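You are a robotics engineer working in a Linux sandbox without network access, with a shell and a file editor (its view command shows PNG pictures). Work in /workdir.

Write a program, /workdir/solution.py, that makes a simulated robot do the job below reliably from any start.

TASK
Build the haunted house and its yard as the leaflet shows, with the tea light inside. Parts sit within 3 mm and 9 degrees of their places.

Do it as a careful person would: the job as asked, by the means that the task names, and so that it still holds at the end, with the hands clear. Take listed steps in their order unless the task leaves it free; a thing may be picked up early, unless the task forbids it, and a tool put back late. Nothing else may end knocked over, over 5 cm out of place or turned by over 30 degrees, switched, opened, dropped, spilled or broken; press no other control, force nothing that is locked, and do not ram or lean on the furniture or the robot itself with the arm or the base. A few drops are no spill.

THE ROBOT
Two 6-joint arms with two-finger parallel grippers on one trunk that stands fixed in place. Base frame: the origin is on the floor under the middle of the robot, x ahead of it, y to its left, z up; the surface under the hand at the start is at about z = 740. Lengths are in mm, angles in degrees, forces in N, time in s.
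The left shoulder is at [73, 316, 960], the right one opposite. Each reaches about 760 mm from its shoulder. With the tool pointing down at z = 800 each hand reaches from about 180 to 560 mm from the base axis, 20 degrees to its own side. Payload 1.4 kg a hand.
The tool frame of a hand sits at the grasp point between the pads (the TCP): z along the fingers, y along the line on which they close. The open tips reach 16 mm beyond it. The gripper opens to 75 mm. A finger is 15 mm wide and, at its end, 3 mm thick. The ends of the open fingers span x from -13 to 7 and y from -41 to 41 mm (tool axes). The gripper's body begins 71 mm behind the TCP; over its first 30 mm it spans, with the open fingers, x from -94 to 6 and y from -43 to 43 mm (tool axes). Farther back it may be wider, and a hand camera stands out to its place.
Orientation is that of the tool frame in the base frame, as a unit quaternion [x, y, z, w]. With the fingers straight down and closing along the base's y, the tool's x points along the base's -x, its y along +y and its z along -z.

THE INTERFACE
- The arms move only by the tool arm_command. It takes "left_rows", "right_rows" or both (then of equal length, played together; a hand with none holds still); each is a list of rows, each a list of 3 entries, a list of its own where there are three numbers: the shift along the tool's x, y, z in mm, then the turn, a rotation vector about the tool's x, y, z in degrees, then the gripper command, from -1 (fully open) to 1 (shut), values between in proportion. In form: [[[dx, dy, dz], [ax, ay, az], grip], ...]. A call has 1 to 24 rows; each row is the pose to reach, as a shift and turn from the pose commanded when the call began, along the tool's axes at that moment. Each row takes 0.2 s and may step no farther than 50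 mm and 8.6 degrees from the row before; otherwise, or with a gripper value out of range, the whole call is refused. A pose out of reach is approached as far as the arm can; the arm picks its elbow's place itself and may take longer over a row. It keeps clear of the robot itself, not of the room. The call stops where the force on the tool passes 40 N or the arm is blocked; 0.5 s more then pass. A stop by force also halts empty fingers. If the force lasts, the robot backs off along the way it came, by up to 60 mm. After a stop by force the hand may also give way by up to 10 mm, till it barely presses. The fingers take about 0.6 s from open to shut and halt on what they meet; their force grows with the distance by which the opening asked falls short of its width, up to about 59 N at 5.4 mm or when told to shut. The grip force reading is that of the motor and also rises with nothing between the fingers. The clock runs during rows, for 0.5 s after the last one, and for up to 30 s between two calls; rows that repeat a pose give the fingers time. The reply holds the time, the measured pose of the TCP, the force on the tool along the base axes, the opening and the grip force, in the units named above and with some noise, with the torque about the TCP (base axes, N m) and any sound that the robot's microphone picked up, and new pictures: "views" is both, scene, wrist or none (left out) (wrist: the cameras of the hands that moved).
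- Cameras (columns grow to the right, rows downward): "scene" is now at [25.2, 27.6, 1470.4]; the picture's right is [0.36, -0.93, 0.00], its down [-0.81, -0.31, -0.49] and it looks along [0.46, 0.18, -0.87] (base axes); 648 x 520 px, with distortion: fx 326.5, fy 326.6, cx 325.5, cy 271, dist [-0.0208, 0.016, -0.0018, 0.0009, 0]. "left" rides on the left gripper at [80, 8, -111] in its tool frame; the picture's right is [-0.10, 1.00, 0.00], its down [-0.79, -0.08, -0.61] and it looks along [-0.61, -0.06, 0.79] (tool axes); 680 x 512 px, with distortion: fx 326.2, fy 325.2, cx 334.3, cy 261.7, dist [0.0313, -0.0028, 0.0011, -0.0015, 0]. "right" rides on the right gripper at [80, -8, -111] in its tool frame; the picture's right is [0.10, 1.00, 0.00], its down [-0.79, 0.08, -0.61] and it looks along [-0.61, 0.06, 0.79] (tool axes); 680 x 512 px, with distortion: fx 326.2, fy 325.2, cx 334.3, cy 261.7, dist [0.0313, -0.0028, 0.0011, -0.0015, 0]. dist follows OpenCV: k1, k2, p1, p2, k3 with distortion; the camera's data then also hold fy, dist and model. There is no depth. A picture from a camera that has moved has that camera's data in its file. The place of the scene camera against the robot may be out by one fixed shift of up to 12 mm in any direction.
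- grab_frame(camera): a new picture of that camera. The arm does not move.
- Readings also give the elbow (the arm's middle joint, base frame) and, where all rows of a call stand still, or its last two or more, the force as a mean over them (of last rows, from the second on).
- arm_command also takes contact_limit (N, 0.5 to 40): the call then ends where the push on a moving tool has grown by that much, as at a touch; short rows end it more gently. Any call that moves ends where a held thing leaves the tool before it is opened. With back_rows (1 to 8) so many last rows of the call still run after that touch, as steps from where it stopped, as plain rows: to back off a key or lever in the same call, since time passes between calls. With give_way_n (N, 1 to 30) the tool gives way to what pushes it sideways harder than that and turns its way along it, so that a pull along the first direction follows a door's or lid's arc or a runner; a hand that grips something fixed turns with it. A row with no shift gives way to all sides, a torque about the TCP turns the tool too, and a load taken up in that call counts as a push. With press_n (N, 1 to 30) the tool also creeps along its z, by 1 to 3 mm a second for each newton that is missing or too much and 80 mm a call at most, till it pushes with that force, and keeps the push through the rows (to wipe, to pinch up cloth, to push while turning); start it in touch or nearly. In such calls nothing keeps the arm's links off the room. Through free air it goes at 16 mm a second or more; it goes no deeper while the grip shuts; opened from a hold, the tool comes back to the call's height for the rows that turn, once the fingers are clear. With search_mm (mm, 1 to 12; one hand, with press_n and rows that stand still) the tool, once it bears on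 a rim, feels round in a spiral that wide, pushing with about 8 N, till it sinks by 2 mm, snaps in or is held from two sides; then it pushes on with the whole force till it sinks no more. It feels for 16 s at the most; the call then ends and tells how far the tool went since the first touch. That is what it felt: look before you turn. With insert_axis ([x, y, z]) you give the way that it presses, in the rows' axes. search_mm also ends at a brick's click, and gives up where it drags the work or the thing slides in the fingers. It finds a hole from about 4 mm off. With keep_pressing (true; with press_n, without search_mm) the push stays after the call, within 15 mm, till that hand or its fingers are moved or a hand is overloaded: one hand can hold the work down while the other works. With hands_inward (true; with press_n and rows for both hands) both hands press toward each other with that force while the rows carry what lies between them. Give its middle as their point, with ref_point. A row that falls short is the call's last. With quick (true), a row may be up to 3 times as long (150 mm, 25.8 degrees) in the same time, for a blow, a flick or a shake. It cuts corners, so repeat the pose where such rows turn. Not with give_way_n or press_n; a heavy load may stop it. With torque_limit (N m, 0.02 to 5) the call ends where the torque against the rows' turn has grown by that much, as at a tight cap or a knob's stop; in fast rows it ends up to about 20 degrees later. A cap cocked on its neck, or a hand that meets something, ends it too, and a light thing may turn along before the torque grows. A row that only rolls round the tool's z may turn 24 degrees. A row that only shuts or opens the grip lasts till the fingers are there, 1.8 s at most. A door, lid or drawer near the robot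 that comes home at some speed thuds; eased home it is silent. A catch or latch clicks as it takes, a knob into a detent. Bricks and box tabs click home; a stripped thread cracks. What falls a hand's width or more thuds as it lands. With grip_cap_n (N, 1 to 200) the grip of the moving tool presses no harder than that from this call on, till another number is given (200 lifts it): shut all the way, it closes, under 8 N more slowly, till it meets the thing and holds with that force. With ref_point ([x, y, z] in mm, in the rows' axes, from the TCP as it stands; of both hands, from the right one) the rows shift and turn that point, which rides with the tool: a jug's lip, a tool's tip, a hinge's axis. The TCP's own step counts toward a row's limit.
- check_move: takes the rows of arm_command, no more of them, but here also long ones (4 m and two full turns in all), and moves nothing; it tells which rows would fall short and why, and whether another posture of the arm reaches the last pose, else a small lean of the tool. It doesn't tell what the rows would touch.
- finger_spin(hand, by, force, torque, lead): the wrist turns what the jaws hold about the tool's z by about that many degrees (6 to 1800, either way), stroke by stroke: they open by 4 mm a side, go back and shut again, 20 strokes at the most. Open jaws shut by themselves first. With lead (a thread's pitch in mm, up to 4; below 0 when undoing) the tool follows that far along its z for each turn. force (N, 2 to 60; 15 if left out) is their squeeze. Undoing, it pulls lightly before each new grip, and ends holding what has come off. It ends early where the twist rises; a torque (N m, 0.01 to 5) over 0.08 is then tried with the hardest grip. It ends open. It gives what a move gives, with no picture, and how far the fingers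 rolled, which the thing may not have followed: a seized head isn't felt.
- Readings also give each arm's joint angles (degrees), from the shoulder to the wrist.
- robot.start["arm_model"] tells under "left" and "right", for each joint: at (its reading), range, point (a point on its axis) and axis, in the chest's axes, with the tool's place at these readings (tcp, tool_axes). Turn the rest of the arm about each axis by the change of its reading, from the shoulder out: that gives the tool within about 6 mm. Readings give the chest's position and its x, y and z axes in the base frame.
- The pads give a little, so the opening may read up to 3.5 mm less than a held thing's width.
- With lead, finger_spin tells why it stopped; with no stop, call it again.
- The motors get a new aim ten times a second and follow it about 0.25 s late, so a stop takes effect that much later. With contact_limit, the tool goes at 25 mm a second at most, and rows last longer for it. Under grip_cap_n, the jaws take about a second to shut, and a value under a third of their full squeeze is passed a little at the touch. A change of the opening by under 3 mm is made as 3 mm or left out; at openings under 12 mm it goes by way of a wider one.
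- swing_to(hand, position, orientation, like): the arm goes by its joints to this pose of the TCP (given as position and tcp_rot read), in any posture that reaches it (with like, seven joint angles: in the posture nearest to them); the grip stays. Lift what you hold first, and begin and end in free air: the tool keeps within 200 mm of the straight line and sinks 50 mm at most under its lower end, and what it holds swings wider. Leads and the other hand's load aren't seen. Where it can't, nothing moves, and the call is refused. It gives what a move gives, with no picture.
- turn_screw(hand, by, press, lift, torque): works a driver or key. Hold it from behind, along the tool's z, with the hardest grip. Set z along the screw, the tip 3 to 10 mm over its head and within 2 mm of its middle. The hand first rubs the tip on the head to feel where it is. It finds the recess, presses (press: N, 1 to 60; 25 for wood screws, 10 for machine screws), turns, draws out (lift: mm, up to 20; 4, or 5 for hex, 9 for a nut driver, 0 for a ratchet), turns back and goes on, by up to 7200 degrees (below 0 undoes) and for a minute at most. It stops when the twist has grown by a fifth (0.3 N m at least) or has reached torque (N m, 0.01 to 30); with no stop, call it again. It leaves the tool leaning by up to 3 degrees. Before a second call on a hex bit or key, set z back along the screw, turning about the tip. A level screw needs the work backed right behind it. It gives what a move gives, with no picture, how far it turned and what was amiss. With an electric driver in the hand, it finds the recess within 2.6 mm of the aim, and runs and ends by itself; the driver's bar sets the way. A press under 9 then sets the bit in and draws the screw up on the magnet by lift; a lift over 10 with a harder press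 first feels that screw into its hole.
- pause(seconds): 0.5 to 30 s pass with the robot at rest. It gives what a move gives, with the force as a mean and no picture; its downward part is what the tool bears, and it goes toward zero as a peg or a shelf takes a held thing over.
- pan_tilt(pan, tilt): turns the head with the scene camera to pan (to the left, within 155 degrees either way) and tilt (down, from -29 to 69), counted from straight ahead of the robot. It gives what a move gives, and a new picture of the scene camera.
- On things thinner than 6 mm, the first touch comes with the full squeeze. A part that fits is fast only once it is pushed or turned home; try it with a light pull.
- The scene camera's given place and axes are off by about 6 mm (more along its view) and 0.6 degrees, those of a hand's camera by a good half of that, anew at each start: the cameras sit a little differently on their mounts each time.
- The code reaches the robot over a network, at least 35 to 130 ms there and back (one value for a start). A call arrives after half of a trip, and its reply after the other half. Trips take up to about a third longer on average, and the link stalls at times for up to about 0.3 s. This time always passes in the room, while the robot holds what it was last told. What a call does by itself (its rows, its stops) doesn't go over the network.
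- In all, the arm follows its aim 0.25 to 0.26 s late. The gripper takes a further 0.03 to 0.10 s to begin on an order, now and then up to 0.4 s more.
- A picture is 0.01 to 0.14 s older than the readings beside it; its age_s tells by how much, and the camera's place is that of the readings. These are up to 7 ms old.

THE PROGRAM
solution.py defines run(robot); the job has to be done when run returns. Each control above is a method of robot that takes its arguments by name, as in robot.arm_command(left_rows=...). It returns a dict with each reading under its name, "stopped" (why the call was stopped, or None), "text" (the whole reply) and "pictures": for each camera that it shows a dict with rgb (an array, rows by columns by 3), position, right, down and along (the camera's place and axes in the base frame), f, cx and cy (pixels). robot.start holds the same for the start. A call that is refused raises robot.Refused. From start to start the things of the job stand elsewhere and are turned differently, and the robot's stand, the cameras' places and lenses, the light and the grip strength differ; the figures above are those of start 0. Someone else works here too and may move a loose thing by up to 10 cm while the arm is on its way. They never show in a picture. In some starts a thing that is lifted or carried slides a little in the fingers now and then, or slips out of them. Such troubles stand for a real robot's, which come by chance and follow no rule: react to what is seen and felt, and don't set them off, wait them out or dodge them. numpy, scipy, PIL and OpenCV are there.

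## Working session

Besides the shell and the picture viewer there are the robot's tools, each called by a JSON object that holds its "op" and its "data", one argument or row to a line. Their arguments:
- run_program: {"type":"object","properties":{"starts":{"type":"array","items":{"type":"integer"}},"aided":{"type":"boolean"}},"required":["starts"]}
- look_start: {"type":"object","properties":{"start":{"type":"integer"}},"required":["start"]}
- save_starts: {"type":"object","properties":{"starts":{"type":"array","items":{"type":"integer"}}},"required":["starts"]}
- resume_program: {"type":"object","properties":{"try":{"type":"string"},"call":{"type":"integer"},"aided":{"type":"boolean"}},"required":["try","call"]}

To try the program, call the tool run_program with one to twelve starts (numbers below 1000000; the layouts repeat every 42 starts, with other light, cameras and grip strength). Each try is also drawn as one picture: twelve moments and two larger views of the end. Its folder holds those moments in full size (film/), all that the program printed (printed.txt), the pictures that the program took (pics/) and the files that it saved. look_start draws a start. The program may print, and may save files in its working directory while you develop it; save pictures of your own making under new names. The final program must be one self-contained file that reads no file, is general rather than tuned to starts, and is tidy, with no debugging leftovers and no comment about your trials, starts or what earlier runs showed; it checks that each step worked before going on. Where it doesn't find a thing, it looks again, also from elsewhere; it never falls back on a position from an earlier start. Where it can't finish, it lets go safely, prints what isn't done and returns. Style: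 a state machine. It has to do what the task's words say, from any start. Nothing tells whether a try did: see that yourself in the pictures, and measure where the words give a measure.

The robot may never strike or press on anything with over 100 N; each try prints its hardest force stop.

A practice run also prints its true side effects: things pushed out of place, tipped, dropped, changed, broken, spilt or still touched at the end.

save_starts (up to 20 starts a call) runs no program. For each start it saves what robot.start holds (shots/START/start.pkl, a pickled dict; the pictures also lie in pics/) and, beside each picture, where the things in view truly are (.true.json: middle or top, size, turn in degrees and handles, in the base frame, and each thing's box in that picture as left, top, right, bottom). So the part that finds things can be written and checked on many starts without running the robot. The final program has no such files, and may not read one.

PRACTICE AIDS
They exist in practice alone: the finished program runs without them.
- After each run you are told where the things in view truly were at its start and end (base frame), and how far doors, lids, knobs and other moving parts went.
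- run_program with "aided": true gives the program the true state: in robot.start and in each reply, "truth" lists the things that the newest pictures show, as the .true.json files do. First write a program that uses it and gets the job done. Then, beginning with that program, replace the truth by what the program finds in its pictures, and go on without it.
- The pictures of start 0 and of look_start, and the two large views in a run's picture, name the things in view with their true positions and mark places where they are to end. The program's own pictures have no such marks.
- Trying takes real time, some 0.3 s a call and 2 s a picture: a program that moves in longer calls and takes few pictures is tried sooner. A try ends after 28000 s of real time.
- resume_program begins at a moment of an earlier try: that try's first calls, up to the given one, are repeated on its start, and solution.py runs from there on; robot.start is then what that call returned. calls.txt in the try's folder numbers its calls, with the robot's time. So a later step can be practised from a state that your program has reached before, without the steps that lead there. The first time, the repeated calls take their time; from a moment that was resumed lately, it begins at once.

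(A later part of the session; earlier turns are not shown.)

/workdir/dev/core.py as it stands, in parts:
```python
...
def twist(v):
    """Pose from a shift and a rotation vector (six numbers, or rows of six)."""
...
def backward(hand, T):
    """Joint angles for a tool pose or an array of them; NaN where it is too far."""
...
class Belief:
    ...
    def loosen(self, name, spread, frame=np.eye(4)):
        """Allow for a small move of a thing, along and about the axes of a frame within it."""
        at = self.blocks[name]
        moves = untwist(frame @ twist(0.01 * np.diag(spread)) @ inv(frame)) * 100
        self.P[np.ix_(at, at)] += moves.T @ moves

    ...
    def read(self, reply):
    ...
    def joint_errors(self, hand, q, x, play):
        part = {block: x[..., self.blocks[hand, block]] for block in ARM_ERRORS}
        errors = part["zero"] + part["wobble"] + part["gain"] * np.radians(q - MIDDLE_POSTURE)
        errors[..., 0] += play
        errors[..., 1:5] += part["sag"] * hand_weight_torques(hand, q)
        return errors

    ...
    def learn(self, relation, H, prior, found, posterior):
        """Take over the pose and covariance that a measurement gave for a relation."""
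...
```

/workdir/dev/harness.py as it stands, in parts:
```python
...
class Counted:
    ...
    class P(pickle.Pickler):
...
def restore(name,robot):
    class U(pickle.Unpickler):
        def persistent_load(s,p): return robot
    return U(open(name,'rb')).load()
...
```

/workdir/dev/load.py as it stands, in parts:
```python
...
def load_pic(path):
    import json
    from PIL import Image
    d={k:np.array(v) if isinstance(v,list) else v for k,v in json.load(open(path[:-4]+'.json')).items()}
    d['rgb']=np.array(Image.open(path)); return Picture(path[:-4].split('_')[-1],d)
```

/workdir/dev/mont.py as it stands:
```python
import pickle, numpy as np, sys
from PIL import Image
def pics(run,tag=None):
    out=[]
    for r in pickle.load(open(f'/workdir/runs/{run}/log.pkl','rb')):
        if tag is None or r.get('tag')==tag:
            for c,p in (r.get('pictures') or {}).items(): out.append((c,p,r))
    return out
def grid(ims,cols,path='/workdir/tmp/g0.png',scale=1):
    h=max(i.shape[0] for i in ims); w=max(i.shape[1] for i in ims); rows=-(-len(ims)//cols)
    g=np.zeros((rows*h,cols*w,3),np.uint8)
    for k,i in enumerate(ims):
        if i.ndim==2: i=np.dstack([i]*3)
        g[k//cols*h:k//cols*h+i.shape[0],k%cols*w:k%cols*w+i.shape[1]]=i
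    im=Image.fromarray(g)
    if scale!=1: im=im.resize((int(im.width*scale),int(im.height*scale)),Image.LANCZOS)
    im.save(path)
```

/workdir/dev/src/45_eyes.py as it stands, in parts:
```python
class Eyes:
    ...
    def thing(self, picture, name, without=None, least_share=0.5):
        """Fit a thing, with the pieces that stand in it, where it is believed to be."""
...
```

```bash
cd /workdir/dev; ./lg 047_start630 170 212 -m -f -c -t | cut -c1-170
```

```text
305#171 (r base: sh 0.86 am 443 su 4 d [-0.3 -0.5 0.3 0.0 -0.1 0.1])
305#171 r base: ok sh 0.86 am 443 su 4 d [-0.3 -0.5 0.3 0.0 -0.1 0.1]
305#171 (l base: sh 0.82 am 619 su 3 d [1.2 -0.3 -0.3 0.1 -0.3 0.0])
305#171 l base: ok sh 0.82 am 619 su 3 d [1.2 -0.3 -0.3 0.1 -0.3 0.0]
305#171 (r window gable: sh 0.68 am 69 su 2 d [-0.1 0.2 0.7 0.1 -0.3 -0.2])
305#171 (r window gable: sh 0.69 am 70 su 0 d [0.1 0.1 0.8 0.0 -0.5 -0.3])
305#171 r window gable: ok sh 0.68 am 69 su 2 d [-0.1 0.2 0.7 0.1 -0.3 -0.2]
305#171 (l window gable: sh 0.69 am 110 su 0 d [0.0 -0.3 -0.1 -0.1 -0.0 0.1])
305#171 l window gable: ok sh 0.69 am 110 su 0 d [0.0 -0.3 -0.1 -0.1 -0.0 0.1]
305#171 GLANCE lower window gable aim [0.0 -0.0] read [0.4 -0.4 -62.8] seen [-0.7 -0.1 -61.8] state [-0.7 -0.1 8.2 -0.2 0.0 -0.1]
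311#172 l follow<sweepx20 w 3.1 state [0.4 -0.7 -0.5 -0.3 0.2 -0.1]
311#174 (r base: sh 0.86 am 442 su 2 d [0.1 -0.3 0.2 0.0 -0.0 -0.0])
311#174 r base: ok sh 0.86 am 442 su 2 d [0.1 -0.3 0.2 0.0 -0.0 -0.0]
311#174 (l base: sh 0.85 am 619 su 1 d [0.9 -0.2 -0.2 0.0 0.0 0.0])
311#174 l base: ok sh 0.85 am 619 su 1 d [0.9 -0.2 -0.2 0.0 0.0 0.0]
311#174 (r window gable: sh 0.65 am 59 su 2 d [-0.4 0.2 0.8 0.1 -0.1 -0.2])
311#174 (r window gable: sh 0.65 am 58 su 0 d [-0.3 0.1 1.0 0.1 -0.1 -0.3])
311#174 r window gable: ok sh 0.65 am 59 su 2 d [-0.4 0.2 0.8 0.1 -0.1 -0.2]
311#174 (l window gable: sh 0.71 am 108 su 0 d [0.1 -0.1 -0.1 -0.1 -0.1 0.2])
311#174 l window gable: ok sh 0.71 am 108 su 0 d [0.1 -0.1 -0.1 -0.1 -0.1 0.2]
311#174 GLANCE press_home window gable aim [0.0 -0.0] read [0.4 -0.3 -70.6] seen [-0.7 -0.0 -69.7] state [-0.7 -0.0 0.3 -0.3 0.0 -0.2]
311#174 INSERT window gable left lap manner 0 OK 19s
311#174 RELEASE window gable cpu 72
312#175 l relax<let_gox2 w 3.1
314#176 l jaws<let_gox2 w 12.9
316#177 l slide<withdrawx11 w 12.9
316#177 CHECK window gable cpu 72
316#178 (r base: sh 0.88 am 452 su 1 d [0.1 0.0 0.1 0.0 0.0 -0.0])
316#178 r base: ok sh 0.88 am 452 su 1 d [0.1 0.0 0.1 0.0 0.0 -0.0]
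316#178 (r window gable: sh 0.71 am 138 su 0 d [-0.4 0.1 0.5 -0.1 0.2 -0.3])
316#178 r window gable: ok sh 0.71 am 138 su 0 d [-0.4 0.1 0.5 -0.1 0.2 -0.3]
316#178 offset window gable [0.5 0.4]
316#178 (r window gable: sh 0.73 am 141 su 1 d [-0.3 0.0 0.1 -0.3 -0.0 -0.1])
316#178 r window gable: ok sh 0.73 am 141 su 1 d [-0.3 0.0 0.1 -0.3 -0.0 -0.1]
316#178 EXAMINE door gable cpu 72
316#179 (s left roof board: sh 0.60 am 7 su 0 d [-0.2 0.5 0.0 0.0 0.0 -0.1])
316#179 strayed [] of ['left roof board', 'right roof board']
316#179 PLAN door gable cpu 72
316#179 hop door gable left grasp 46 cost 3.8 to place
316#179 PICK door gable cpu 73
320#180 l travel<gox9 w 21.1
320#181 (l fingers: sh 0.70 am 64 su 0 d [0.0 0.0 0.0 0.0 -0.0 -0.0])
320#181 (l left rack: sh 0.05 am 22 su 4 d [-0.6 -1.7 0.1 -0.2 0.0 0.1])
320#181 (l left rack: sh 0.20 am 91 su 7 d [2.1 -19.5 0.1 -0.1 -0.0 -4.6])
320#181 l left rack: NO sh 0.05 am 22 su 4 d [-0.6 -1.7 0.1 -0.2 0.0 0.1]
320#181 PRINT pick: the left rack is not where it was
320#181 RECOVER door gable cpu 74
320#181 SURVEY door gable cpu 74
327#183 l travel<parkx25 w 21.1
333#185 r travel<parkx25 w 75.1
333#186 (s base: sh 0.74 am 268 su 1 d [0.4 0.1 -0.3 0.0 0.0 0.0])
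333#186 (s base: sh 0.74 am 268 su 0 d [0.9 -0.1 -0.2 0.0 0.0 0.0])
333#186 s base: ok sh 0.74 am 268 su 1 d [0.4 0.1 -0.3 0.0 0.0 0.0]
333#186 (s right rack: sh 0.72 am 220 su 0 d [0.0 -0.1 0.3 0.0 -0.0 -0.0])
333#186 (s right rack: sh 0.72 am 220 su 0 d [0.5 0.2 0.2 0.0 -0.0 0.1])
333#186 s right rack: ok sh 0.72 am 220 su 0 d [0.0 -0.1 0.3 0.0 -0.0 -0.0]
333#186 (s left rack: sh 0.88 am 339 su 1 d [6.2 5.1 0.1 -0.0 0.0 -0.8])
333#186 (s left rack: sh 0.37 am 140 su 2 d [7.8 -6.7 0.2 0.0 0.0 -1.0])
333#186 (s left rack: sh 0.86 am 306 su 34 d [-44.1 8.3 0.2 -0.0 0.0 -6.9])
333#186 s left rack: ok sh 0.88 am 339 su 1 d [6.2 5.1 0.1 -0.0 0.0 -0.8]
333#186 CALIBRATE door gable cpu 74
333#186 EXAMINE door gable cpu 74
333#187 (s left roof board: sh 0.90 am 66 su 0 d [0.3 -0.4 -0.3 0.0 0.0 -0.1])
333#187 (s right roof board: sh 0.77 am 56 su 0 d [1.0 0.0 0.0 0.0 0.0 -0.1])
333#187 strayed [] of ['left roof board', 'right roof board']
333#187 PLAN door gable cpu 75
333#187 hop door gable left grasp 48 cost 2.5 to place
333#187 PICK door gable cpu 75
340#188 l travel<gox22 w 21.1
340#189 (l fingers: sh 0.73 am 67 su 0 d [0.0 -0.0 0.0 0.0 -0.0 -0.0])
340#189 (l left rack: sh 0.09 am 50 su 4 d [-0.0 -2.6 0.7 -0.3 0.0 0.1])
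340#189 (l left rack: sh 0.30 am 186 su 20 d [10.5 -34.6 0.2 -0.2 -0.1 -1.7])
340#189 l left rack: NO sh 0.09 am 50 su 4 d [-0.0 -2.6 0.7 -0.3 0.0 0.1]
340#189 PRINT pick: the left rack is not where it was
340#189 RECOVER door gable cpu 76
340#189 SURVEY door gable cpu 76
345#190 l travel<parkx22 w 21.1
345#191 (s base: sh 0.74 am 267 su 0 d [0.1 0.1 -0.2 0.0 0.0 0.0])
345#191 (s base: sh 0.74 am 267 su 0 d [0.4 -0.0 -0.1 0.0 0.0 0.0])
345#191 s base: ok sh 0.74 am 267 su 0 d [0.1 0.1 -0.2 0.0 0.0 0.0]
345#191 (s right rack: sh 0.72 am 219 su 0 d [0.0 -0.0 0.2 0.0 -0.0 -0.0])
345#191 (s right rack: sh 0.72 am 220 su 0 d [0.3 0.2 0.1 0.0 -0.0 0.1])
345#191 s right rack: ok sh 0.72 am 219 su 0 d [0.0 -0.0 0.2 0.0 -0.0 -0.0]
345#191 (s left rack: sh 0.87 am 337 su 1 d [5.6 -5.2 0.1 -0.0 0.0 -0.0])
345#191 (s left rack: sh 0.87 am 315 su 34 d [-34.3 20.3 0.2 -0.0 0.0 11.9])
345#191 (s left rack: sh 0.36 am 136 su 7 d [5.5 -17.0 0.1 0.0 0.0 -5.9])
345#191 s left rack: ok sh 0.87 am 337 su 1 d [5.6 -5.2 0.1 -0.0 0.0 -0.0]
345#191 CALIBRATE door gable cpu 76
345#191 EXAMINE door gable cpu 76
345#192 (s left roof board: sh 0.90 am 66 su 0 d [0.3 -0.4 -0.2 0.0 0.0 -0.1])
345#192 (s right roof board: sh 0.77 am 56 su 0 d [1.0 -0.1 -0.0 0.0 0.0 -0.2])
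345#192 strayed [] of ['left roof board', 'right roof board']
345#192 PLAN door gable cpu 77
345#192 hop door gable left grasp 16 cost 3.9 to place
345#192 PICK door gable cpu 77
351#193 l travel<gox21 w 21.1
351#194 (l fingers: sh 0.69 am 63 su 0 d [0.0 -0.0 0.0 0.0 -0.0 -0.0])
351#194 (l left rack: sh 0.07 am 37 su 2 d [-0.2 2.0 -0.3 0.2 0.0 -0.2])
351#194 (l left rack: sh 0.33 am 180 su 9 d [7.5 -22.0 0.3 -0.2 -0.1 -0.8])
351#194 l left rack: NO sh 0.07 am 37 su 2 d [-0.2 2.0 -0.3 0.2 0.0 -0.2]
351#194 PRINT pick: the left rack is not where it was
351#194 RECOVER door gable cpu 78
351#194 SURVEY door gable cpu 78
357#195 l travel<parkx21 w 21.1
357#196 (s base: sh 0.74 am 267 su 0 d [0.0 0.0 -0.1 0.0 0.0 0.0])
357#196 (s base: sh 0.74 am 267 su 0 d [0.2 -0.0 -0.1 0.0 0.0 0.0])
357#196 s base: ok sh 0.74 am 267 su 0 d [0.0 0.0 -0.1 0.0 0.0 0.0]
357#196 (s right rack: sh 0.72 am 219 su 0 d [0.0 -0.0 0.1 0.0 -0.0 -0.0])
357#196 (s right rack: sh 0.72 am 220 su 0 d [0.4 0.1 0.1 0.0 -0.0 0.1])
357#196 s right rack: ok sh 0.72 am 219 su 0 d [0.0 -0.0 0.1 0.0 -0.0 -0.0]
357#196 (s left rack: sh 0.88 am 339 su 1 d [5.6 -5.2 0.1 -0.0 0.0 0.0])
357#196 (s left rack: sh 0.88 am 317 su 33 d [-34.3 20.2 0.2 -0.0 0.0 12.0])
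357#196 (s left rack: sh 0.36 am 137 su 7 d [5.5 -17.2 0.1 0.0 0.0 -5.8])
357#196 s left rack: ok sh 0.88 am 339 su 1 d [5.6 -5.2 0.1 -0.0 0.0 0.0]
357#196 CALIBRATE door gable cpu 78
357#196 EXAMINE door gable cpu 78
357#197 (s left roof board: sh 0.90 am 66 su 0 d [0.2 -0.5 -0.2 0.0 0.0 -0.1])
357#197 (s right roof board: sh 0.77 am 56 su 0 d [1.0 -0.1 -0.0 0.0 0.0 -0.1])
357#197 strayed [] of ['left roof board', 'right roof board']
357#197 PLAN door gable cpu 79
357#197 hop door gable left grasp 46 cost 4.2 to place
357#197 PICK door gable cpu 79
363#198 l travel<gox21 w 21.1
363#199 (l fingers: sh 0.70 am 64 su 0 d [0.0 -0.0 0.0 0.0 -0.0 -0.0])
363#199 (l left rack: sh 0.08 am 46 su 11 d [1.1 -4.4 0.8 -0.5 -0.1 0.1])
363#199 (l left rack: sh 0.28 am 160 su 23 d [15.4 -32.6 0.7 -0.3 -0.1 -3.2])
363#199 l left rack: NO sh 0.08 am 46 su 11 d [1.1 -4.4 0.8 -0.5 -0.1 0.1]
363#199 PRINT pick: the left rack is not where it was
363#199 RECOVER door gable cpu 80
363#199 SURVEY door gable cpu 80
368#200 l travel<parkx21 w 21.1
368#201 (s base: sh 0.74 am 268 su 0 d [0.0 0.0 -0.1 0.0 0.0 0.0])
368#201 (s base: sh 0.74 am 268 su 0 d [0.1 0.0 -0.1 0.0 0.0 0.0])
368#201 s base: ok sh 0.74 am 268 su 0 d [0.0 0.0 -0.1 0.0 0.0 0.0]
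368#201 (s right rack: sh 0.72 am 221 su 0 d [0.0 -0.0 0.1 0.0 -0.0 -0.0])
368#201 (s right rack: sh 0.72 am 220 su 0 d [0.2 0.2 0.1 0.0 -0.0 -0.0])
368#201 s right rack: ok sh 0.72 am 221 su 0 d [0.0 -0.0 0.1 0.0 -0.0 -0.0]
368#201 (s left rack: sh 0.87 am 338 su 1 d [5.7 -5.2 0.1 -0.0 0.0 0.0])
368#201 (s left rack: sh 0.87 am 317 su 33 d [-34.3 20.3 0.1 -0.0 0.0 12.0])
368#201 (s left rack: sh 0.34 am 128 su 13 d [4.0 -26.7 0.0 -0.0 0.0 -5.0])
368#201 s left rack: ok sh 0.87 am 338 su 1 d [5.7 -5.2 0.1 -0.0 0.0 0.0]
368#201 CALIBRATE door gable cpu 80
368#201 EXAMINE door gable cpu 80
368#202 (s left roof board: sh 0.90 am 66 su 0 d [0.2 -0.5 -0.2 0.0 0.0 -0.1])
368#202 (s right roof board: sh 0.78 am 57 su 0 d [1.0 -0.1 -0.0 0.0 0.0 -0.2])
368#202 strayed [] of ['left roof board', 'right roof board']
368#202 PLAN door gable cpu 80
368#202 hop door gable left grasp 20 cost 4.4 to place
368#202 PICK door gable cpu 81
375#203 l travel<gox22 w 21.1
375#204 (l fingers: sh 0.67 am 62 su 0 d [0.0 0.0 0.0 0.0 -0.0 0.0])
375#204 (l left rack: sh 0.84 am 467 su 19 d [0.4 2.4 1.2 -0.0 0.2 -0.1])
375#204 l left rack: ok sh 0.84 am 467 su 19 d [0.4 2.4 1.2 -0.0 0.2 -0.1]
375#204 (l door gable: sh 0.88 am 126 su 1 d [0.3 0.4 -0.1 -0.3 0.0 -0.0])
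375#204 l door gable: ok sh 0.88 am 126 su 1 d [0.3 0.4 -0.1 -0.3 0.0 -0.0]
376#205 l slide<settlex2 w 21.1
377#206 l slide<settlex2 w 21.1
379#207 l slide<take_holdx7 w 21.1
379#208 (l fingers: sh 0.71 am 65 su 0 d [0.0 -0.0 0.0 0.0 -0.0 -0.0])
379#208 (l left rack: sh 0.76 am 330 su 3 d [-0.1 0.7 0.1 -0.0 0.1 0.0])
379#208 l left rack: ok sh 0.76 am 330 su 3 d [-0.1 0.7 0.1 -0.0 0.1 0.0]
379#208 (l door gable: sh 0.89 am 250 su 2 d [0.0 -0.4 -0.3 0.0 0.0 0.1])
379#208 l door gable: ok sh 0.89 am 250 su 2 d [0.0 -0.4 -0.3 0.0 0.0 0.1]
381#209 l slide<settlex2 w 21.1
382#210 l jaws<take_holdx2 w 3.1
383#211 l slide<risex5 w 3.1
383#212 (l left rack: sh 0.85 am 450 su 2 d [-0.1 0.9 0.1 0.1 0.0 -0.0])
383#212 drawn door gable True
383#212 CARRY door gable cpu 82
```

```bash
cd /workdir/dev; cat show.py | head -40; python3 show.py 047_start630 181 189 194 204; ./lg 047_start630 0 215 -a -g "at left rack"
```

```text
"""show.py RUN_DIR_PREFIX n[:x,y,w] ... : the program's pictures with the fitted edges"""
import sys,cv2,glob,pickle,re,numpy as np
from mont import grid
run=sorted(glob.glob(f'/workdir/runs/{sys.argv[1]}'))[-1]
calls=[l.split() for l in open(run+'/calls.txt')]
pics=sorted(glob.glob(run+'/pics/*.png'),key=lambda p:int(p.split('/')[-1].split('_')[0]))
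ims=[]
for a in sys.argv[2:]:
    if '=' in a: continue
    n,*crop=a.split(':'); n=int(n)
    try: cam,marks=pickle.load(open(f'{run}/fit_{n:04d}.pkl','rb'))
    except FileNotFoundError: marks=[]
    G=[int(c[0]) for c in calls if c[-1] in('grab_frame','pan_tilt')]; f=pics[G.index(n)-len(G)]
    im=cv2.imread(f)[...,::-1]
    if crop and crop[0]=='a' or (crop and crop[0][0].isalpha()):
        P=np.concatenate([m[0] for m in marks if crop[0]=='a' or crop[0] in m[2]]); c=(P.min(0)+P.max(0))/2; w=int(max(np.ptp(P[:,0]),np.ptp(P[:,1])*4/3)*1.3+70); x,y=int(c[0]-w/2),int(c[1]-w*3/8)
    elif crop: x,y,w=map(int,crop[0].split(','))
    else: x,y,w=0,0,680
    k=720/w; im=cv2.warpAffine(im,np.array([[k,0,-x*k+(k-1)/2],[0,k,-y*k+(k-1)/2]]),(720,540),flags=cv2.INTER_CUBIC)
    if 'plain=1' not in sys.argv:
      for px,ok,label in marks:
        for u,v in ((px-(x,y))*k+(k-1)/2).round().astype(int):
            if 0<=u<719 and 0<=v<539: im[v:v+2-(k<1.5),u:u+2-(k<1.5)]=(0,255,0) if ok else (255,0,0)
    cv2.putText(im,str(n),(5,20),0,0.7,(255,255,0),2); ims.append(im)
grid(ims,2 if 1<len(ims)<5 else min(3,len(ims)),scale=1 if len(ims)<5 else 0.72)
5#3 at left rack [441.5 436.6 752.0] yaw -90.1 tilt 0.0
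77#30 at left rack [456.5 437.5 752.1] yaw -91.5 tilt 0.0
90#34 at left rack [456.5 437.5 752.1] yaw -91.5 tilt 0.0
103#40 at left rack [455.4 437.8 752.1] yaw -91.2 tilt 0.0
134#55 at left rack [455.3 438.0 752.1] yaw -91.2 tilt 0.0
134#56 at left rack [455.3 438.0 752.1] yaw -91.2 tilt 0.0
134#56 at left rack [455.3 438.0 752.1] yaw -91.2 tilt 0.0
178#83 at left rack [455.4 438.0 752.1] yaw -91.2 tilt 0.0
222#112 at left rack [456.4 436.1 752.1] yaw -91.7 tilt 0.0
264#141 at left rack [456.4 435.9 752.1] yaw -91.6 tilt 0.0
316#179 at left rack [459.5 436.9 752.1] yaw -91.6 tilt 0.0
333#186 at left rack [453.3 436.3 752.0] yaw -92.4 tilt 0.0
333#187 at left rack [453.3 436.3 752.0] yaw -92.4 tilt 0.0
345#191 at left rack [453.4 436.5 752.0] yaw -92.5 tilt 0.0
345#192 at left rack [453.4 436.5 752.0] yaw -92.5 tilt 0.0
357#196 at left rack [453.4 436.6 752.0] yaw -92.4 tilt 0.0
357#197 at left rack [453.4 436.6 752.0] yaw -92.4 tilt 0.0
368#201 at left rack [453.5 436.6 752.0] yaw -92.5 tilt 0.0
368#202 at left rack [453.5 436.6 752.0] yaw -92.5 tilt 0.0
```

View /workdir/tmp/g0.png

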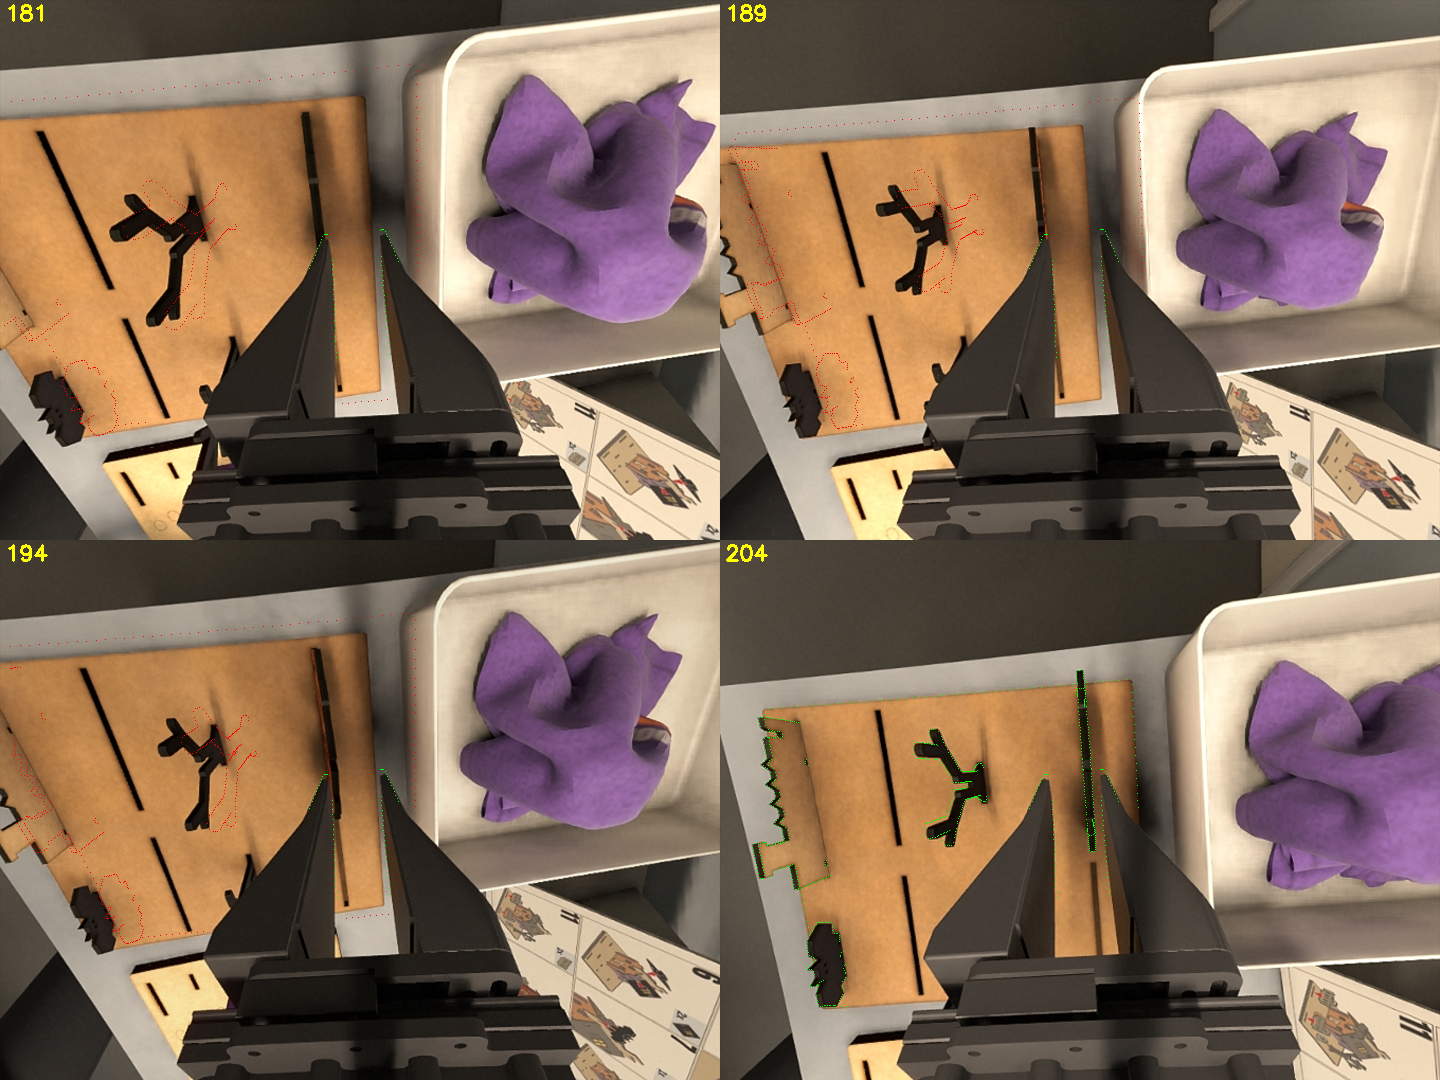

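```bash
cd /workdir/dev; cat > t_post.py <<'EOF'
import sys,glob
from harness import *
run=glob.glob('/workdir/runs/'+sys.argv[1])[0]; h=sys.argv[2]
L={n:(k,kw,r) for n,k,kw,r in pickle.load(open(run+'/calls.pkl','rb'))}
ns=list(map(int,sys.argv[3:]))
ck=max(c for c in glob.glob(run+'/ck_*.pkl') if int(c[-8:-4])<=ns[0])
J,_,_=restore(ck,None); b=J.belief
for k in ('zero','sag','gain'): print(k,np.round(b.x[b.blocks[h,k]],2))
for n in ns:
    k,kw,r=L[n]
    if h+'_joint angles' not in r: continue
    q=np.delete(r[h+'_joint angles'],2)
    print(n,k,'q',np.round(q,1),'true',np.round(q+b.joint_errors(h,q,b.x,0.0),1),'F',r[h+'_contact_force'],'M',r[h+'_moment'],r['stopped'] and 'STOP')
EOF
python3 t_post.py 047_start630 left 180 188 193 198 203 205 206 207 209 211; python3 t_post.py 047_start648 left 177 179 180 181 182 184 186 187; ./lg 047_start630 180 207 -m -l -F -g "l (travel<go|slide)"
```

```text
zero [ 0.64 -0.08  0.59 -5.9   0.15  1.44]
sag [ 0.06 -0.08  0.29  0.02]
gain [-0.12  0.04 -0.44  0.01 -0.03  0.04]
180 arm_command q [ -14.9   68.3   28.5   84.4   98.7 -106.8] true [ -14.2   68.6   29.2   78.5   98.8 -105.4] F [7.9, 1.2, 1.4] M [-0.09, 0.11, 0.06] None
188 arm_command q [ -10.8   65.6   30.    86.9  109.  -104.1] true [ -10.1   65.9   30.7   81.   109.1 -102.7] F [12.3, 1.9, 1.1] M [-0.09, 0.07, 0.01] None
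193 arm_command q [ -14.8   62.2   32.5   85.5   98.6 -107.6] true [ -14.1   62.5   33.1   79.6   98.7 -106.2] F [6.0, 1.4, 2.5] M [-0.07, 0.1, -0.01] None
198 arm_command q [ -14.8   65.4   28.4   88.7   98.5 -107.6] true [ -14.1   65.7   29.1   82.8   98.6 -106.2] F [11.5, 2.9, 0.5] M [-0.06, 0.06, 0.04] None
203 arm_command q [  -8.    60.7   41.4   77.9  118.7 -102.2] true [  -7.3   61.    42.    72.   118.8 -100.8] F [-9.6, -0.9, 0.4] M [-0.07, 0.01, 0.02] None
205 arm_command q [  -7.4   63.9   36.9   80.7  119.3 -102.1] true [  -6.7   64.2   37.5   74.8  119.4 -100.7] F [-7.8, -0.6, -0.8] M [-0.05, 0.01, -0.04] None
206 arm_command q [  -7.4   65.    34.9   81.6  119.6 -102.5] true [  -6.7   65.3   35.5   75.7  119.7 -101.1] F [-8.3, 0.1, 0.3] M [-0.07, -0.01, -0.02] None
207 arm_command q [  -9.2   65.3   46.    68.8  119.7 -104.3] true [  -8.5   65.6   46.5   62.9  119.8 -102.9] F [-8.3, -1.1, 0.1] M [0.02, 0.04, 0.08] None
209 arm_command q [  -9.3   65.5   45.1   69.2  119.5 -103.8] true [  -8.6   65.8   45.6   63.3  119.6 -102.4] F [-11.6, -1.9, -0.7] M [0.03, -0.08, 0.0] None
211 arm_command q [  -9.2   63.9   44.    72.   119.6 -103.8] true [  -8.5   64.2   44.6   66.1  119.7 -102.4] F [-0.2, -0.1, -1.2] M [0.02, -0.01, 0.03] None
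zero [-0.84  0.41  0.13  2.3  -1.56 -4.09]
sag [-0.02  0.04  0.1   0.65]
gain [0.12 0.14 0.1  0.2  0.14 0.01]
177 arm_command q [  4.3  60.5  32.2  81.1  72.1 -81.4] true [  3.5  60.8  32.4  83.5  70.6 -85.5] F [-9.1, -0.4, -3.5] M [0.02, -0.03, 0.02] None
179 arm_command q [  4.2  61.3  31.2  81.6  71.5 -82. ] true [  3.4  61.6  31.4  84.   70.  -86.1] F [-12.3, 0.4, -2.3] M [0.11, -0.15, 0.03] None
180 arm_command q [  4.4  60.7  32.1  81.4  71.4 -81.6] true [  3.6  61.   32.3  83.8  69.9 -85.7] F [-11.7, 0.4, -3.5] M [-0.02, -0.06, -0.05] None
181 arm_command q [  6.3  60.6  40.6  68.9  74.1 -78.2] true [  5.5  60.9  40.8  71.3  72.6 -82.3] F [6.5, -1.2, 0.0] M [-0.01, 0.02, -0.02] STOP
182 swing_to q [  6.3  60.5  40.9  68.7  74.1 -78.2] true [  5.5  60.8  41.1  71.1  72.6 -82.3] F [7.2, -0.3, 1.0] M [-0.01, 0.06, 0.0] None
184 arm_command q [ 10.3  65.8  31.9  75.6  81.3 -76.1] true [  9.5  66.1  32.1  78.   79.7 -80.2] F [-13.6, 2.5, -1.3] M [-0.06, -0.08, -0.05] None
186 arm_command q [ 10.5  67.   29.7  76.1  81.7 -75.5] true [  9.7  67.3  29.9  78.5  80.1 -79.6] F [11.5, -0.8, 1.7] M [-0.06, 0.06, -0.04] None
187 arm_command q [ 11.1  67.3  36.4  69.7  81.8 -75.2] true [ 10.3  67.6  36.6  72.1  80.2 -79.3] F [-3.4, 1.0, 0.5] M [-0.01, 0.05, -0.01] None
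320#180 l travel<go rows 9 lag [0.1 1.0 -1.9] w 21.1 F [7.9 1.2 1.4]
340#188 l travel<go rows 22 lag [4.5 -0.6 3.1] w 21.1 F [12.3 1.9 1.1]
351#193 l travel<go rows 21 lag [1.1 -0.0 -4.2] w 21.1 F [6.0 1.4 2.5]
363#198 l travel<go rows 21 lag [3.7 0.5 10.4] w 21.1 F [11.5 2.9 0.5]
375#203 l travel<go rows 22 lag [1.2 0.8 -2.7] w 21.1 F [-9.6 -0.9 0.4]
376#205 l slide<settle rows 2 lag [2.1 0.1 2.0] w 21.1 F [-7.8 -0.6 -0.8]
377#206 l slide<settle rows 2 lag [-0.2 -0.2 1.5] w 21.1 F [-8.3 0.1 0.3]
379#207 l slide<take_hold rows 7 lag [-0.1 -0.0 -3.7] w 21.1 F [-8.3 -1.1 0.1]
```

```bash
cd /workdir/dev; cat load.py; sed -n 1,75p src/40_vision*; ls ../runs/047_start630/pics | head -4; ls ../runs/047_start630/ck_01[789]* ../runs/047_start630/ck_020*
```

```text
import glob, sys, pickle, time
sys.path.insert(0,'/workdir/dev')
from core import *
import core
np.set_printoptions(precision=2,suppress=True,linewidth=170)
from mont import *
def draw(pic,T,edges,im=None,k=2,col=(0,255,0)):
    if im is None: im=cv2.resize(np.uint8(np.clip(pic.rgb,0,255)),None,fx=k,fy=k,interpolation=cv2.INTER_CUBIC)
    px=pic.project(apply(T,edges.points))
    for (u,v),kn in zip(px,edges.known):
        u,v=int(round((u+.5)*k-.5)),int(round((v+.5)*k-.5))
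        if 0<=u<im.shape[1]-1 and 0<=v<im.shape[0]-1: im[v:v+k,u:u+k]=col if kn else (0,200,255)
    return im
def orth(pic,T,x0,x1,y0,y1,res,z=0,tick=10):
    X,Y=np.meshgrid(np.arange(x0,x1+1e-6,res),np.arange(y1,y0-1e-6,-res))
    uv=pic.project(apply(T,np.c_[X.ravel(),Y.ravel(),np.full(X.size,z)])).reshape(X.shape+(2,)).astype(np.float32)
    im=np.uint8(np.clip(cv2.remap(pic.rgb,uv[...,0],uv[...,1],cv2.INTER_CUBIC),0,255))
    if tick:
        for x in range(int(np.ceil(x0/tick))*tick,int(x1)+1,tick): im[::5,min(int(round((x-x0)/res)),im.shape[1]-1)]=(255,0,0) if x==0 else (0,160,255)
        for y in range(int(np.ceil(y0/tick))*tick,int(y1)+1,tick): im[min(int(round((y1-y)/res)),im.shape[0]-1),::5]=(255,0,0) if y==0 else (0,160,255)
    return im
def true_frames(t):
    """rack and base poses from a truth list"""
    by=lambda n:[np.array(x['centre'][:2]) for x in t if x['name']==n]
    out={'base':flat(*t[0]['centre'][:2],752,t[0]['yaw'])}
    names={'left rack':[('left wall',1),('right wall',2),('window gable',3),('door gable',4),('ridge',5),('bat',6),('forked tree',7),('tall tree',8)],
           'right rack':[('left gravestone',9),('right gravestone',10),('ghost',11),('pumpkin',12),('left fence',13),('right fence',14)]}
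    for r,l in names.items():
        a=np.array([complex(*STOCK[n].place[:2,3]) for n,i in l]); b=np.array([complex(*t[i]['centre'][:2]) for n,i in l])
        w=((a-a.mean()).conj()*(b-b.mean())).sum(); w/=abs(w); o=b.mean()-w*a.mean()
        out[r]=flat(o.real,o.imag,752,math.degrees(np.angle(w)))
    x=t[15]; out['roof']=flat(*x['centre'][:2],753,x['yaw'])@shift(-4.9)
    return out
def true_start(k):
    import json
    return json.load(open(f'/workdir/shots/{k}/pics/000_scene.true.json'))['things']
def load_pic(path):
    import json
    from PIL import Image
    d={k:np.array(v) if isinstance(v,list) else v for k,v in json.load(open(path[:-4]+'.json')).items()}
    d['rgb']=np.array(Image.open(path)); return Picture(path[:-4].split('_')[-1],d)
# --------------------------------------------------------------------------
# Seeing: the models' edges are fitted to the edges in a picture
# --------------------------------------------------------------------------


class Lens:
    def __init__(self, data):
        self.focal = np.array([data["f"], data.get("fy", data["f"])], float)
        self.centre = np.array([data["cx"], data["cy"]], float)
        self.dist = np.array(data.get("dist", np.zeros(5)), float)
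        self.size = np.array(data["rgb"].shape[1::-1])

    def project(self, points):
        """Pixels of points given in the camera's frame."""
        depth = np.maximum(points[..., 2], 1.0)
        x, y = np.clip(points[..., 0] / depth, -2, 2), np.clip(points[..., 1] / depth, -2, 2)
        k1, k2, p1, p2, k3 = self.dist
        r = x * x + y * y
        radial = 1 + r * (k1 + r * (k2 + r * k3))
        return self.centre + self.focal * np.stack([x * radial + 2 * p1 * x * y + p2 * (r + 2 * x * x),
                                                    y * radial + p1 * (r + 2 * y * y) + 2 * p2 * x * y], -1)

    def shows(self, pixels, border=5):
        return ((pixels > border) & (pixels < self.size - 1 - border)).all(-1)


class Picture(Lens):
    def __init__(self, camera, data):
        super().__init__(data)
        self.camera = camera
        u, _, v = np.linalg.svd(np.array([data["right"], data["down"], data["along"]], float).T)
        self.given = shift(*data["position"])
        self.given[:3, :3] = u @ v
        self.rgb = cv2.GaussianBlur(np.asarray(data["rgb"], np.float32), (0, 0), 0.7)
        self.light = (self.rgb.mean(2) + self.rgb.max(2)) / 2
        self._maps = {}

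    def sample(self, image, pixels):
        pixels = pixels.astype(np.float32)
        return cv2.remap(image, pixels[..., 0], pixels[..., 1], cv2.INTER_CUBIC, borderMode=cv2.BORDER_REPLICATE)

    def edge_maps(self, blur):
        """Nearness to an edge: eight maps by the way it brightens, eight for colour edges of either way."""
        if not self._maps:
            level = cv2.GaussianBlur(self.light, (0, 0), 2) + 40
            dx, dy = (cv2.Sobel(np.dstack([self.light, self.rgb]), -1, *d, scale=1 / 8) / level[..., None]
                      for d in ((1, 0), (0, 1)))
            maps = []
            for angle in np.radians(np.arange(0, 180, 45)):
                across = dx * math.cos(angle) + dy * math.sin(angle)
                clean = abs(across) - 0.8 * abs(dy * math.cos(angle) - dx * math.sin(angle))
                maps.append((clean[..., 0] * (across[..., 0] > 0), clean[..., 0] * (across[..., 0] < 0),
                             clean[..., 1:].max(2)))
            order = [m[k] for k in (0, 1, 2) for m in maps]
            self._maps[0] = [np.uint8(np.clip(m / 0.06 - 0.2, 0, 1) * 255) for m in order]
        if blur not in self._maps:
            disc = cv2.getStructuringElement(cv2.MORPH_ELLIPSE, (2 * (blur // 2) + 1,) * 2)
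            near = [cv2.GaussianBlur(cv2.dilate(m, disc), (0, 0), blur / 2) for m in self._maps[0]]
            near = [cv2.addWeighted(m, 0.5, cv2.blur(m, (6 * blur + 15,) * 2), -0.3, 80) for m in near]
            self._maps[blur] = np.array(near + near[8:])
        return self._maps[blur]


@dataclass
class Edges:
    """Sample points on a model's edges, in the model's frame."""
    points: np.ndarray
    tangents: np.ndarray
    bright: np.ndarray
    known: np.ndarray
    lengths: np.ndarray

    def __getitem__(self, keep):
        return Edges(*(values[keep] for values in vars(self).values()))

000_left.json
000_left.png
000_right.json
000_right.png
../runs/047_start630/ck_0179.pkl
../runs/047_start630/ck_0187.pkl
../runs/047_start630/ck_0192.pkl
../runs/047_start630/ck_0197.pkl
../runs/047_start630/ck_0202.pkl
```

```bash
cd /workdir/dev; cat > t_true.py <<'EOF'
"""t_true.py RUN hand thing n... : which joint offsets explain picture n"""
import sys,glob
import harness
from harness import *
harness.log=lambda *a:None
run=glob.glob('/workdir/runs/'+sys.argv[1])[0]; h=sys.argv[2]; name=sys.argv[3]
L={n:(k,kw,r) for n,k,kw,r in pickle.load(open(run+'/calls.pkl','rb'))}
calls=[l.split() for l in open(run+'/calls.txt')]
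pics=sorted(glob.glob(run+'/pics/*.png'),key=lambda p:int(p.split('/')[-1].split('_')[0]))
G=[int(c[0]) for c in calls if c[-1] in('grab_frame','pan_tilt')]
os.chdir('/tmp')
for n in map(int,sys.argv[4:]):
    ck=max(c for c in glob.glob(run+'/ck_*.pkl') if int(c[-8:-4])<n)
    J,_,n0=restore(ck,None); b=J.belief
    for m in range(n0+1,n+1): b.read(L[m][2])
    pic=load_pic(pics[G.index(n)-len(G)])
    x0,P0=b.x.copy(),b.P.copy(); at=b.blocks[h,'wobble']; res=[]
    for j in range(6):
        for d in (-12,-9,-6,-3,3,6,9,12):
            b.x,b.P=x0.copy(),P0.copy(); b.x[at[j]]+=d; b.loosen((h,'wobble'),[.5,.7,.7,1.5,1,1]); b.P[at[j],at[j]]+=3
            fit=J.eyes.thing(pic,name)
            if fit is not None:
                fit.found=True; b.learn(*fit.lesson,fit.pose,fit.covariance); res.append((round(fit.share,2),j,d,b.x[at].copy()))
    res.sort(key=lambda r:-r[0]); print(n,np.round(b.arms[h].joints,1))
    for r in res[:3]: print('   ',*r)
EOF
python3 t_true.py 047_start630 left "left rack" 181 189 194 199 204
```

```text
181 [ -14.9   68.3   28.5   84.4   98.7 -106.8]
    0.78 2 -6 [-0.22  0.3  -5.73 -0.38  0.16  0.73]
    0.76 3 -6 [-0.22 -1.67 -1.82 -2.49  0.15  0.69]
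    0.76 4 -6 [-0.22 -1.77 -1.7  -2.64  0.09  0.62]
189 [ -10.8   65.6   30.    86.9  109.  -104.1]
    0.85 2 -9 [-0.38 -0.24 -7.27 -0.44 -0.46  0.22]
    0.81 3 -6 [-0.1  -2.86 -1.39 -3.53 -0.23 -0.08]
    0.8 3 -9 [-0.1  -2.85 -1.36 -3.53 -0.23 -0.11]
194 [ -14.8   62.2   32.5   85.5   98.6 -107.6]
    0.86 2 -6 [-0.08 -0.45 -3.68 -0.98  0.    0.12]
    0.85 3 -3 [-0.03 -1.98 -0.76 -2.54  0.03  0.04]
    0.84 2 -9 [-0.1   0.06 -4.67 -0.45  0.    0.13]
199 [ -14.8   65.4   28.4   88.7   98.5 -107.6]
    0.87 2 -9 [-0.02 -0.03 -9.06  0.38  0.1  -0.16]
    0.84 2 -12 [-0.03  0.4  -9.93  0.82  0.09 -0.16]
    0.82 3 -3 [-0.02 -3.7  -2.23 -3.29 -0.   -0.27]
204 [  -8.    60.7   41.4   77.9  118.7 -102.2]
    0.92 2 3 [-0.3  -1.11  2.41 -1.37 -0.27  0.  ]
    0.9 1 -3 [-0.35 -0.54  1.32 -0.73 -0.29  0.13]
    0.9 3 3 [-0.37 -0.34  0.97 -0.5  -0.3   0.17]
```

```bash
cd /workdir/dev; cat > t_rows.py <<'EOF'
"""t_rows.py RUN hand n... : commanded postures of the rows"""
import sys,glob
from harness import *
run=glob.glob('/workdir/runs/'+sys.argv[1])[0]; h=sys.argv[2]; ns=list(map(int,sys.argv[3:]))
L={n:(k,kw,r) for n,k,kw,r in pickle.load(open(run+'/calls.pkl','rb'))}
ck=max(c for c in glob.glob(run+'/ck_*.pkl') if int(c[-8:-4])<ns[0])
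J,_,n0=restore(ck,None); aim=J.arms.aims[h]
for n in range(n0+1,max(ns)+1):
    k,kw,r=L[n]
    if h+'_rows' in kw:
        P=[aim@twist(np.r_[row[0],row[1]]) for row in kw[h+'_rows']]; aim=P[-1]
        if n in ns:
            print(n)
            for T in P[-12:]: print('    ',np.round(backward(h,T),1),np.round(T[:3,3],1))
            print('  ->',np.round(np.delete(r[h+'_joint angles'],2),1),r[h+'_position'],r[h+'_contact_force'],r['stopped'] and 'STOP', {k:v for k,v in r.items() if not k.startswith(('left','right','chest','t','stopped'))})
EOF
python3 t_rows.py 047_start648 left 179 180 181;  python3 t_rows.py 047_start630 left 180 188 | cut -c1-200
```

```text
179
     [  4.2  61.2  31.6  81.6  72.  -81.7] [574.7 251.9 890.7]
     [  4.1  61.4  31.   82.1  71.2 -82.3] [574.5 250.3 891.2]
  -> [  4.2  61.3  31.2  81.6  71.5 -82. ] [576.6, 251.0, 891.5] [-12.3, 0.4, -2.3] None {'head pan, tilt': [-3.6, 64.0]}
180
     [  4.2  61.3  30.6  81.8  71.4 -81.8] [576.9 249.8 894.2]
     [  4.3  60.5  31.5  81.6  71.2 -81.7] [575.2 248.6 896.7]
  -> [  4.4  60.7  32.1  81.4  71.4 -81.6] [574.0, 248.4, 892.2] [-11.7, 0.4, -3.5] None {'head pan, tilt': [-3.6, 64.0]}
181
     [  4.4  61.2  31.9  81.6  71.3 -82. ] [573.6 248.1 889.6]
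     [  4.4  61.4  31.   82.   71.2 -82.3] [574.4 247.6 891.5]
     [  4.5  61.4  31.5  81.6  71.4 -81.7] [574.2 247.5 889.5]
     [  5.1  61.1  34.9  78.2  71.4 -81.1] [575.8 242.3 876.5]
     [  5.6  61.4  37.4  75.3  71.4 -80.5] [577.5 237.2 863.5]
     [  6.2  61.9  39.4  72.6  71.5 -79.9] [579.1 232.  850.6]
     [  6.7  62.7  40.8  70.2  71.5 -79.4] [580.8 226.9 837.6]
     [  7.3  63.7  41.8  68.   71.6 -78.8] [582.5 221.7 824.6]
     [  7.8  64.9  42.4  66.   71.6 -78.2] [584.1 216.6 811.7]
  -> [  6.3  60.6  40.6  68.9  74.1 -78.2] [591.5, 237.3, 856.7] [6.5, -1.2, 0.0] STOP {'head pan, tilt': [-3.6, 64.0], 'stops so far': '1, the hardest at 40 N'}
180
     [  8.6  52.9  46.9  84.1  82.  -82. ] [517.1 250.8 892.8]
     [  5.2  54.9  44.8  83.8  84.4 -85.6] [530.  284.6 886.6]
     [  1.8  56.9  42.6  83.5  86.8 -89.3] [540.3 319.4 880.7]
     [ -1.5  58.9  40.5  83.2  89.3 -92.9] [547.7 354.9 874.9]
     [ -4.9  60.9  38.4  82.8  91.7 -96.4] [552.3 390.9 869.4]
     [  -8.2   62.8   36.3   82.5   94.  -100. ] [554.1 427.2 864.1]
     [ -11.6   64.8   34.2   82.2   96.4 -103.6] [553.  463.5 858.9]
     [ -14.9   66.7   32.1   81.8   98.8 -107.1] [549.  499.7 853.9]
     [ -14.9   66.7   32.1   81.8   98.8 -107.1] [549.  499.7 853.9]
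  -> [ -14.9   68.3   28.5   84.4   98.7 -106.8] [548.9, 498.7, 855.8] [7.9, 1.2, 1.4] None {'head pan, tilt': [15.1, 60.2]}
188
     [-26.8  29.9  63.   78.5 100.2 -55.2] [ 396.   542.5 1004.1]
     [-25.1  33.5  59.7  79.2 101.1 -60.2] [412.7 542.5 996.1]
     [-23.5  37.1  56.3  80.  102.1 -65.1] [429.4 541.3 987.2]
     [-21.9  40.6  53.   80.8 103.  -70. ] [446.  538.9 977.6]
     [-20.3  44.2  49.8  81.5 103.9 -74.9] [462.4 535.2 967.2]
     [-18.6  47.7  46.5  82.3 104.8 -79.8] [478.5 530.4 956. ]
     [-17.   51.2  43.2  83.  105.7 -84.7] [494.  524.3 944.1]
     [-15.4  54.8  39.9  83.8 106.6 -89.6] [508.9 517.  931.5]
     [-13.8  58.3  36.6  84.5 107.5 -94.5] [523.  508.6 918.2]
     [-12.2  61.8  33.4  85.3 108.4 -99.4] [536.3 499.  904.2]
     [ -10.6   65.3   30.1   86.   109.3 -104.2] [548.5 488.4 889.7]
     [ -10.6   65.3   30.1   86.   109.3 -104.2] [548.5 488.4 889.7]
  -> [ -10.8   65.6   30.    86.9  109.  -104.1] [544.0, 489.0, 886.6] [12.3, 1.9, 1.1] None {'head pan, tilt': [15.1, 60.2]}
```

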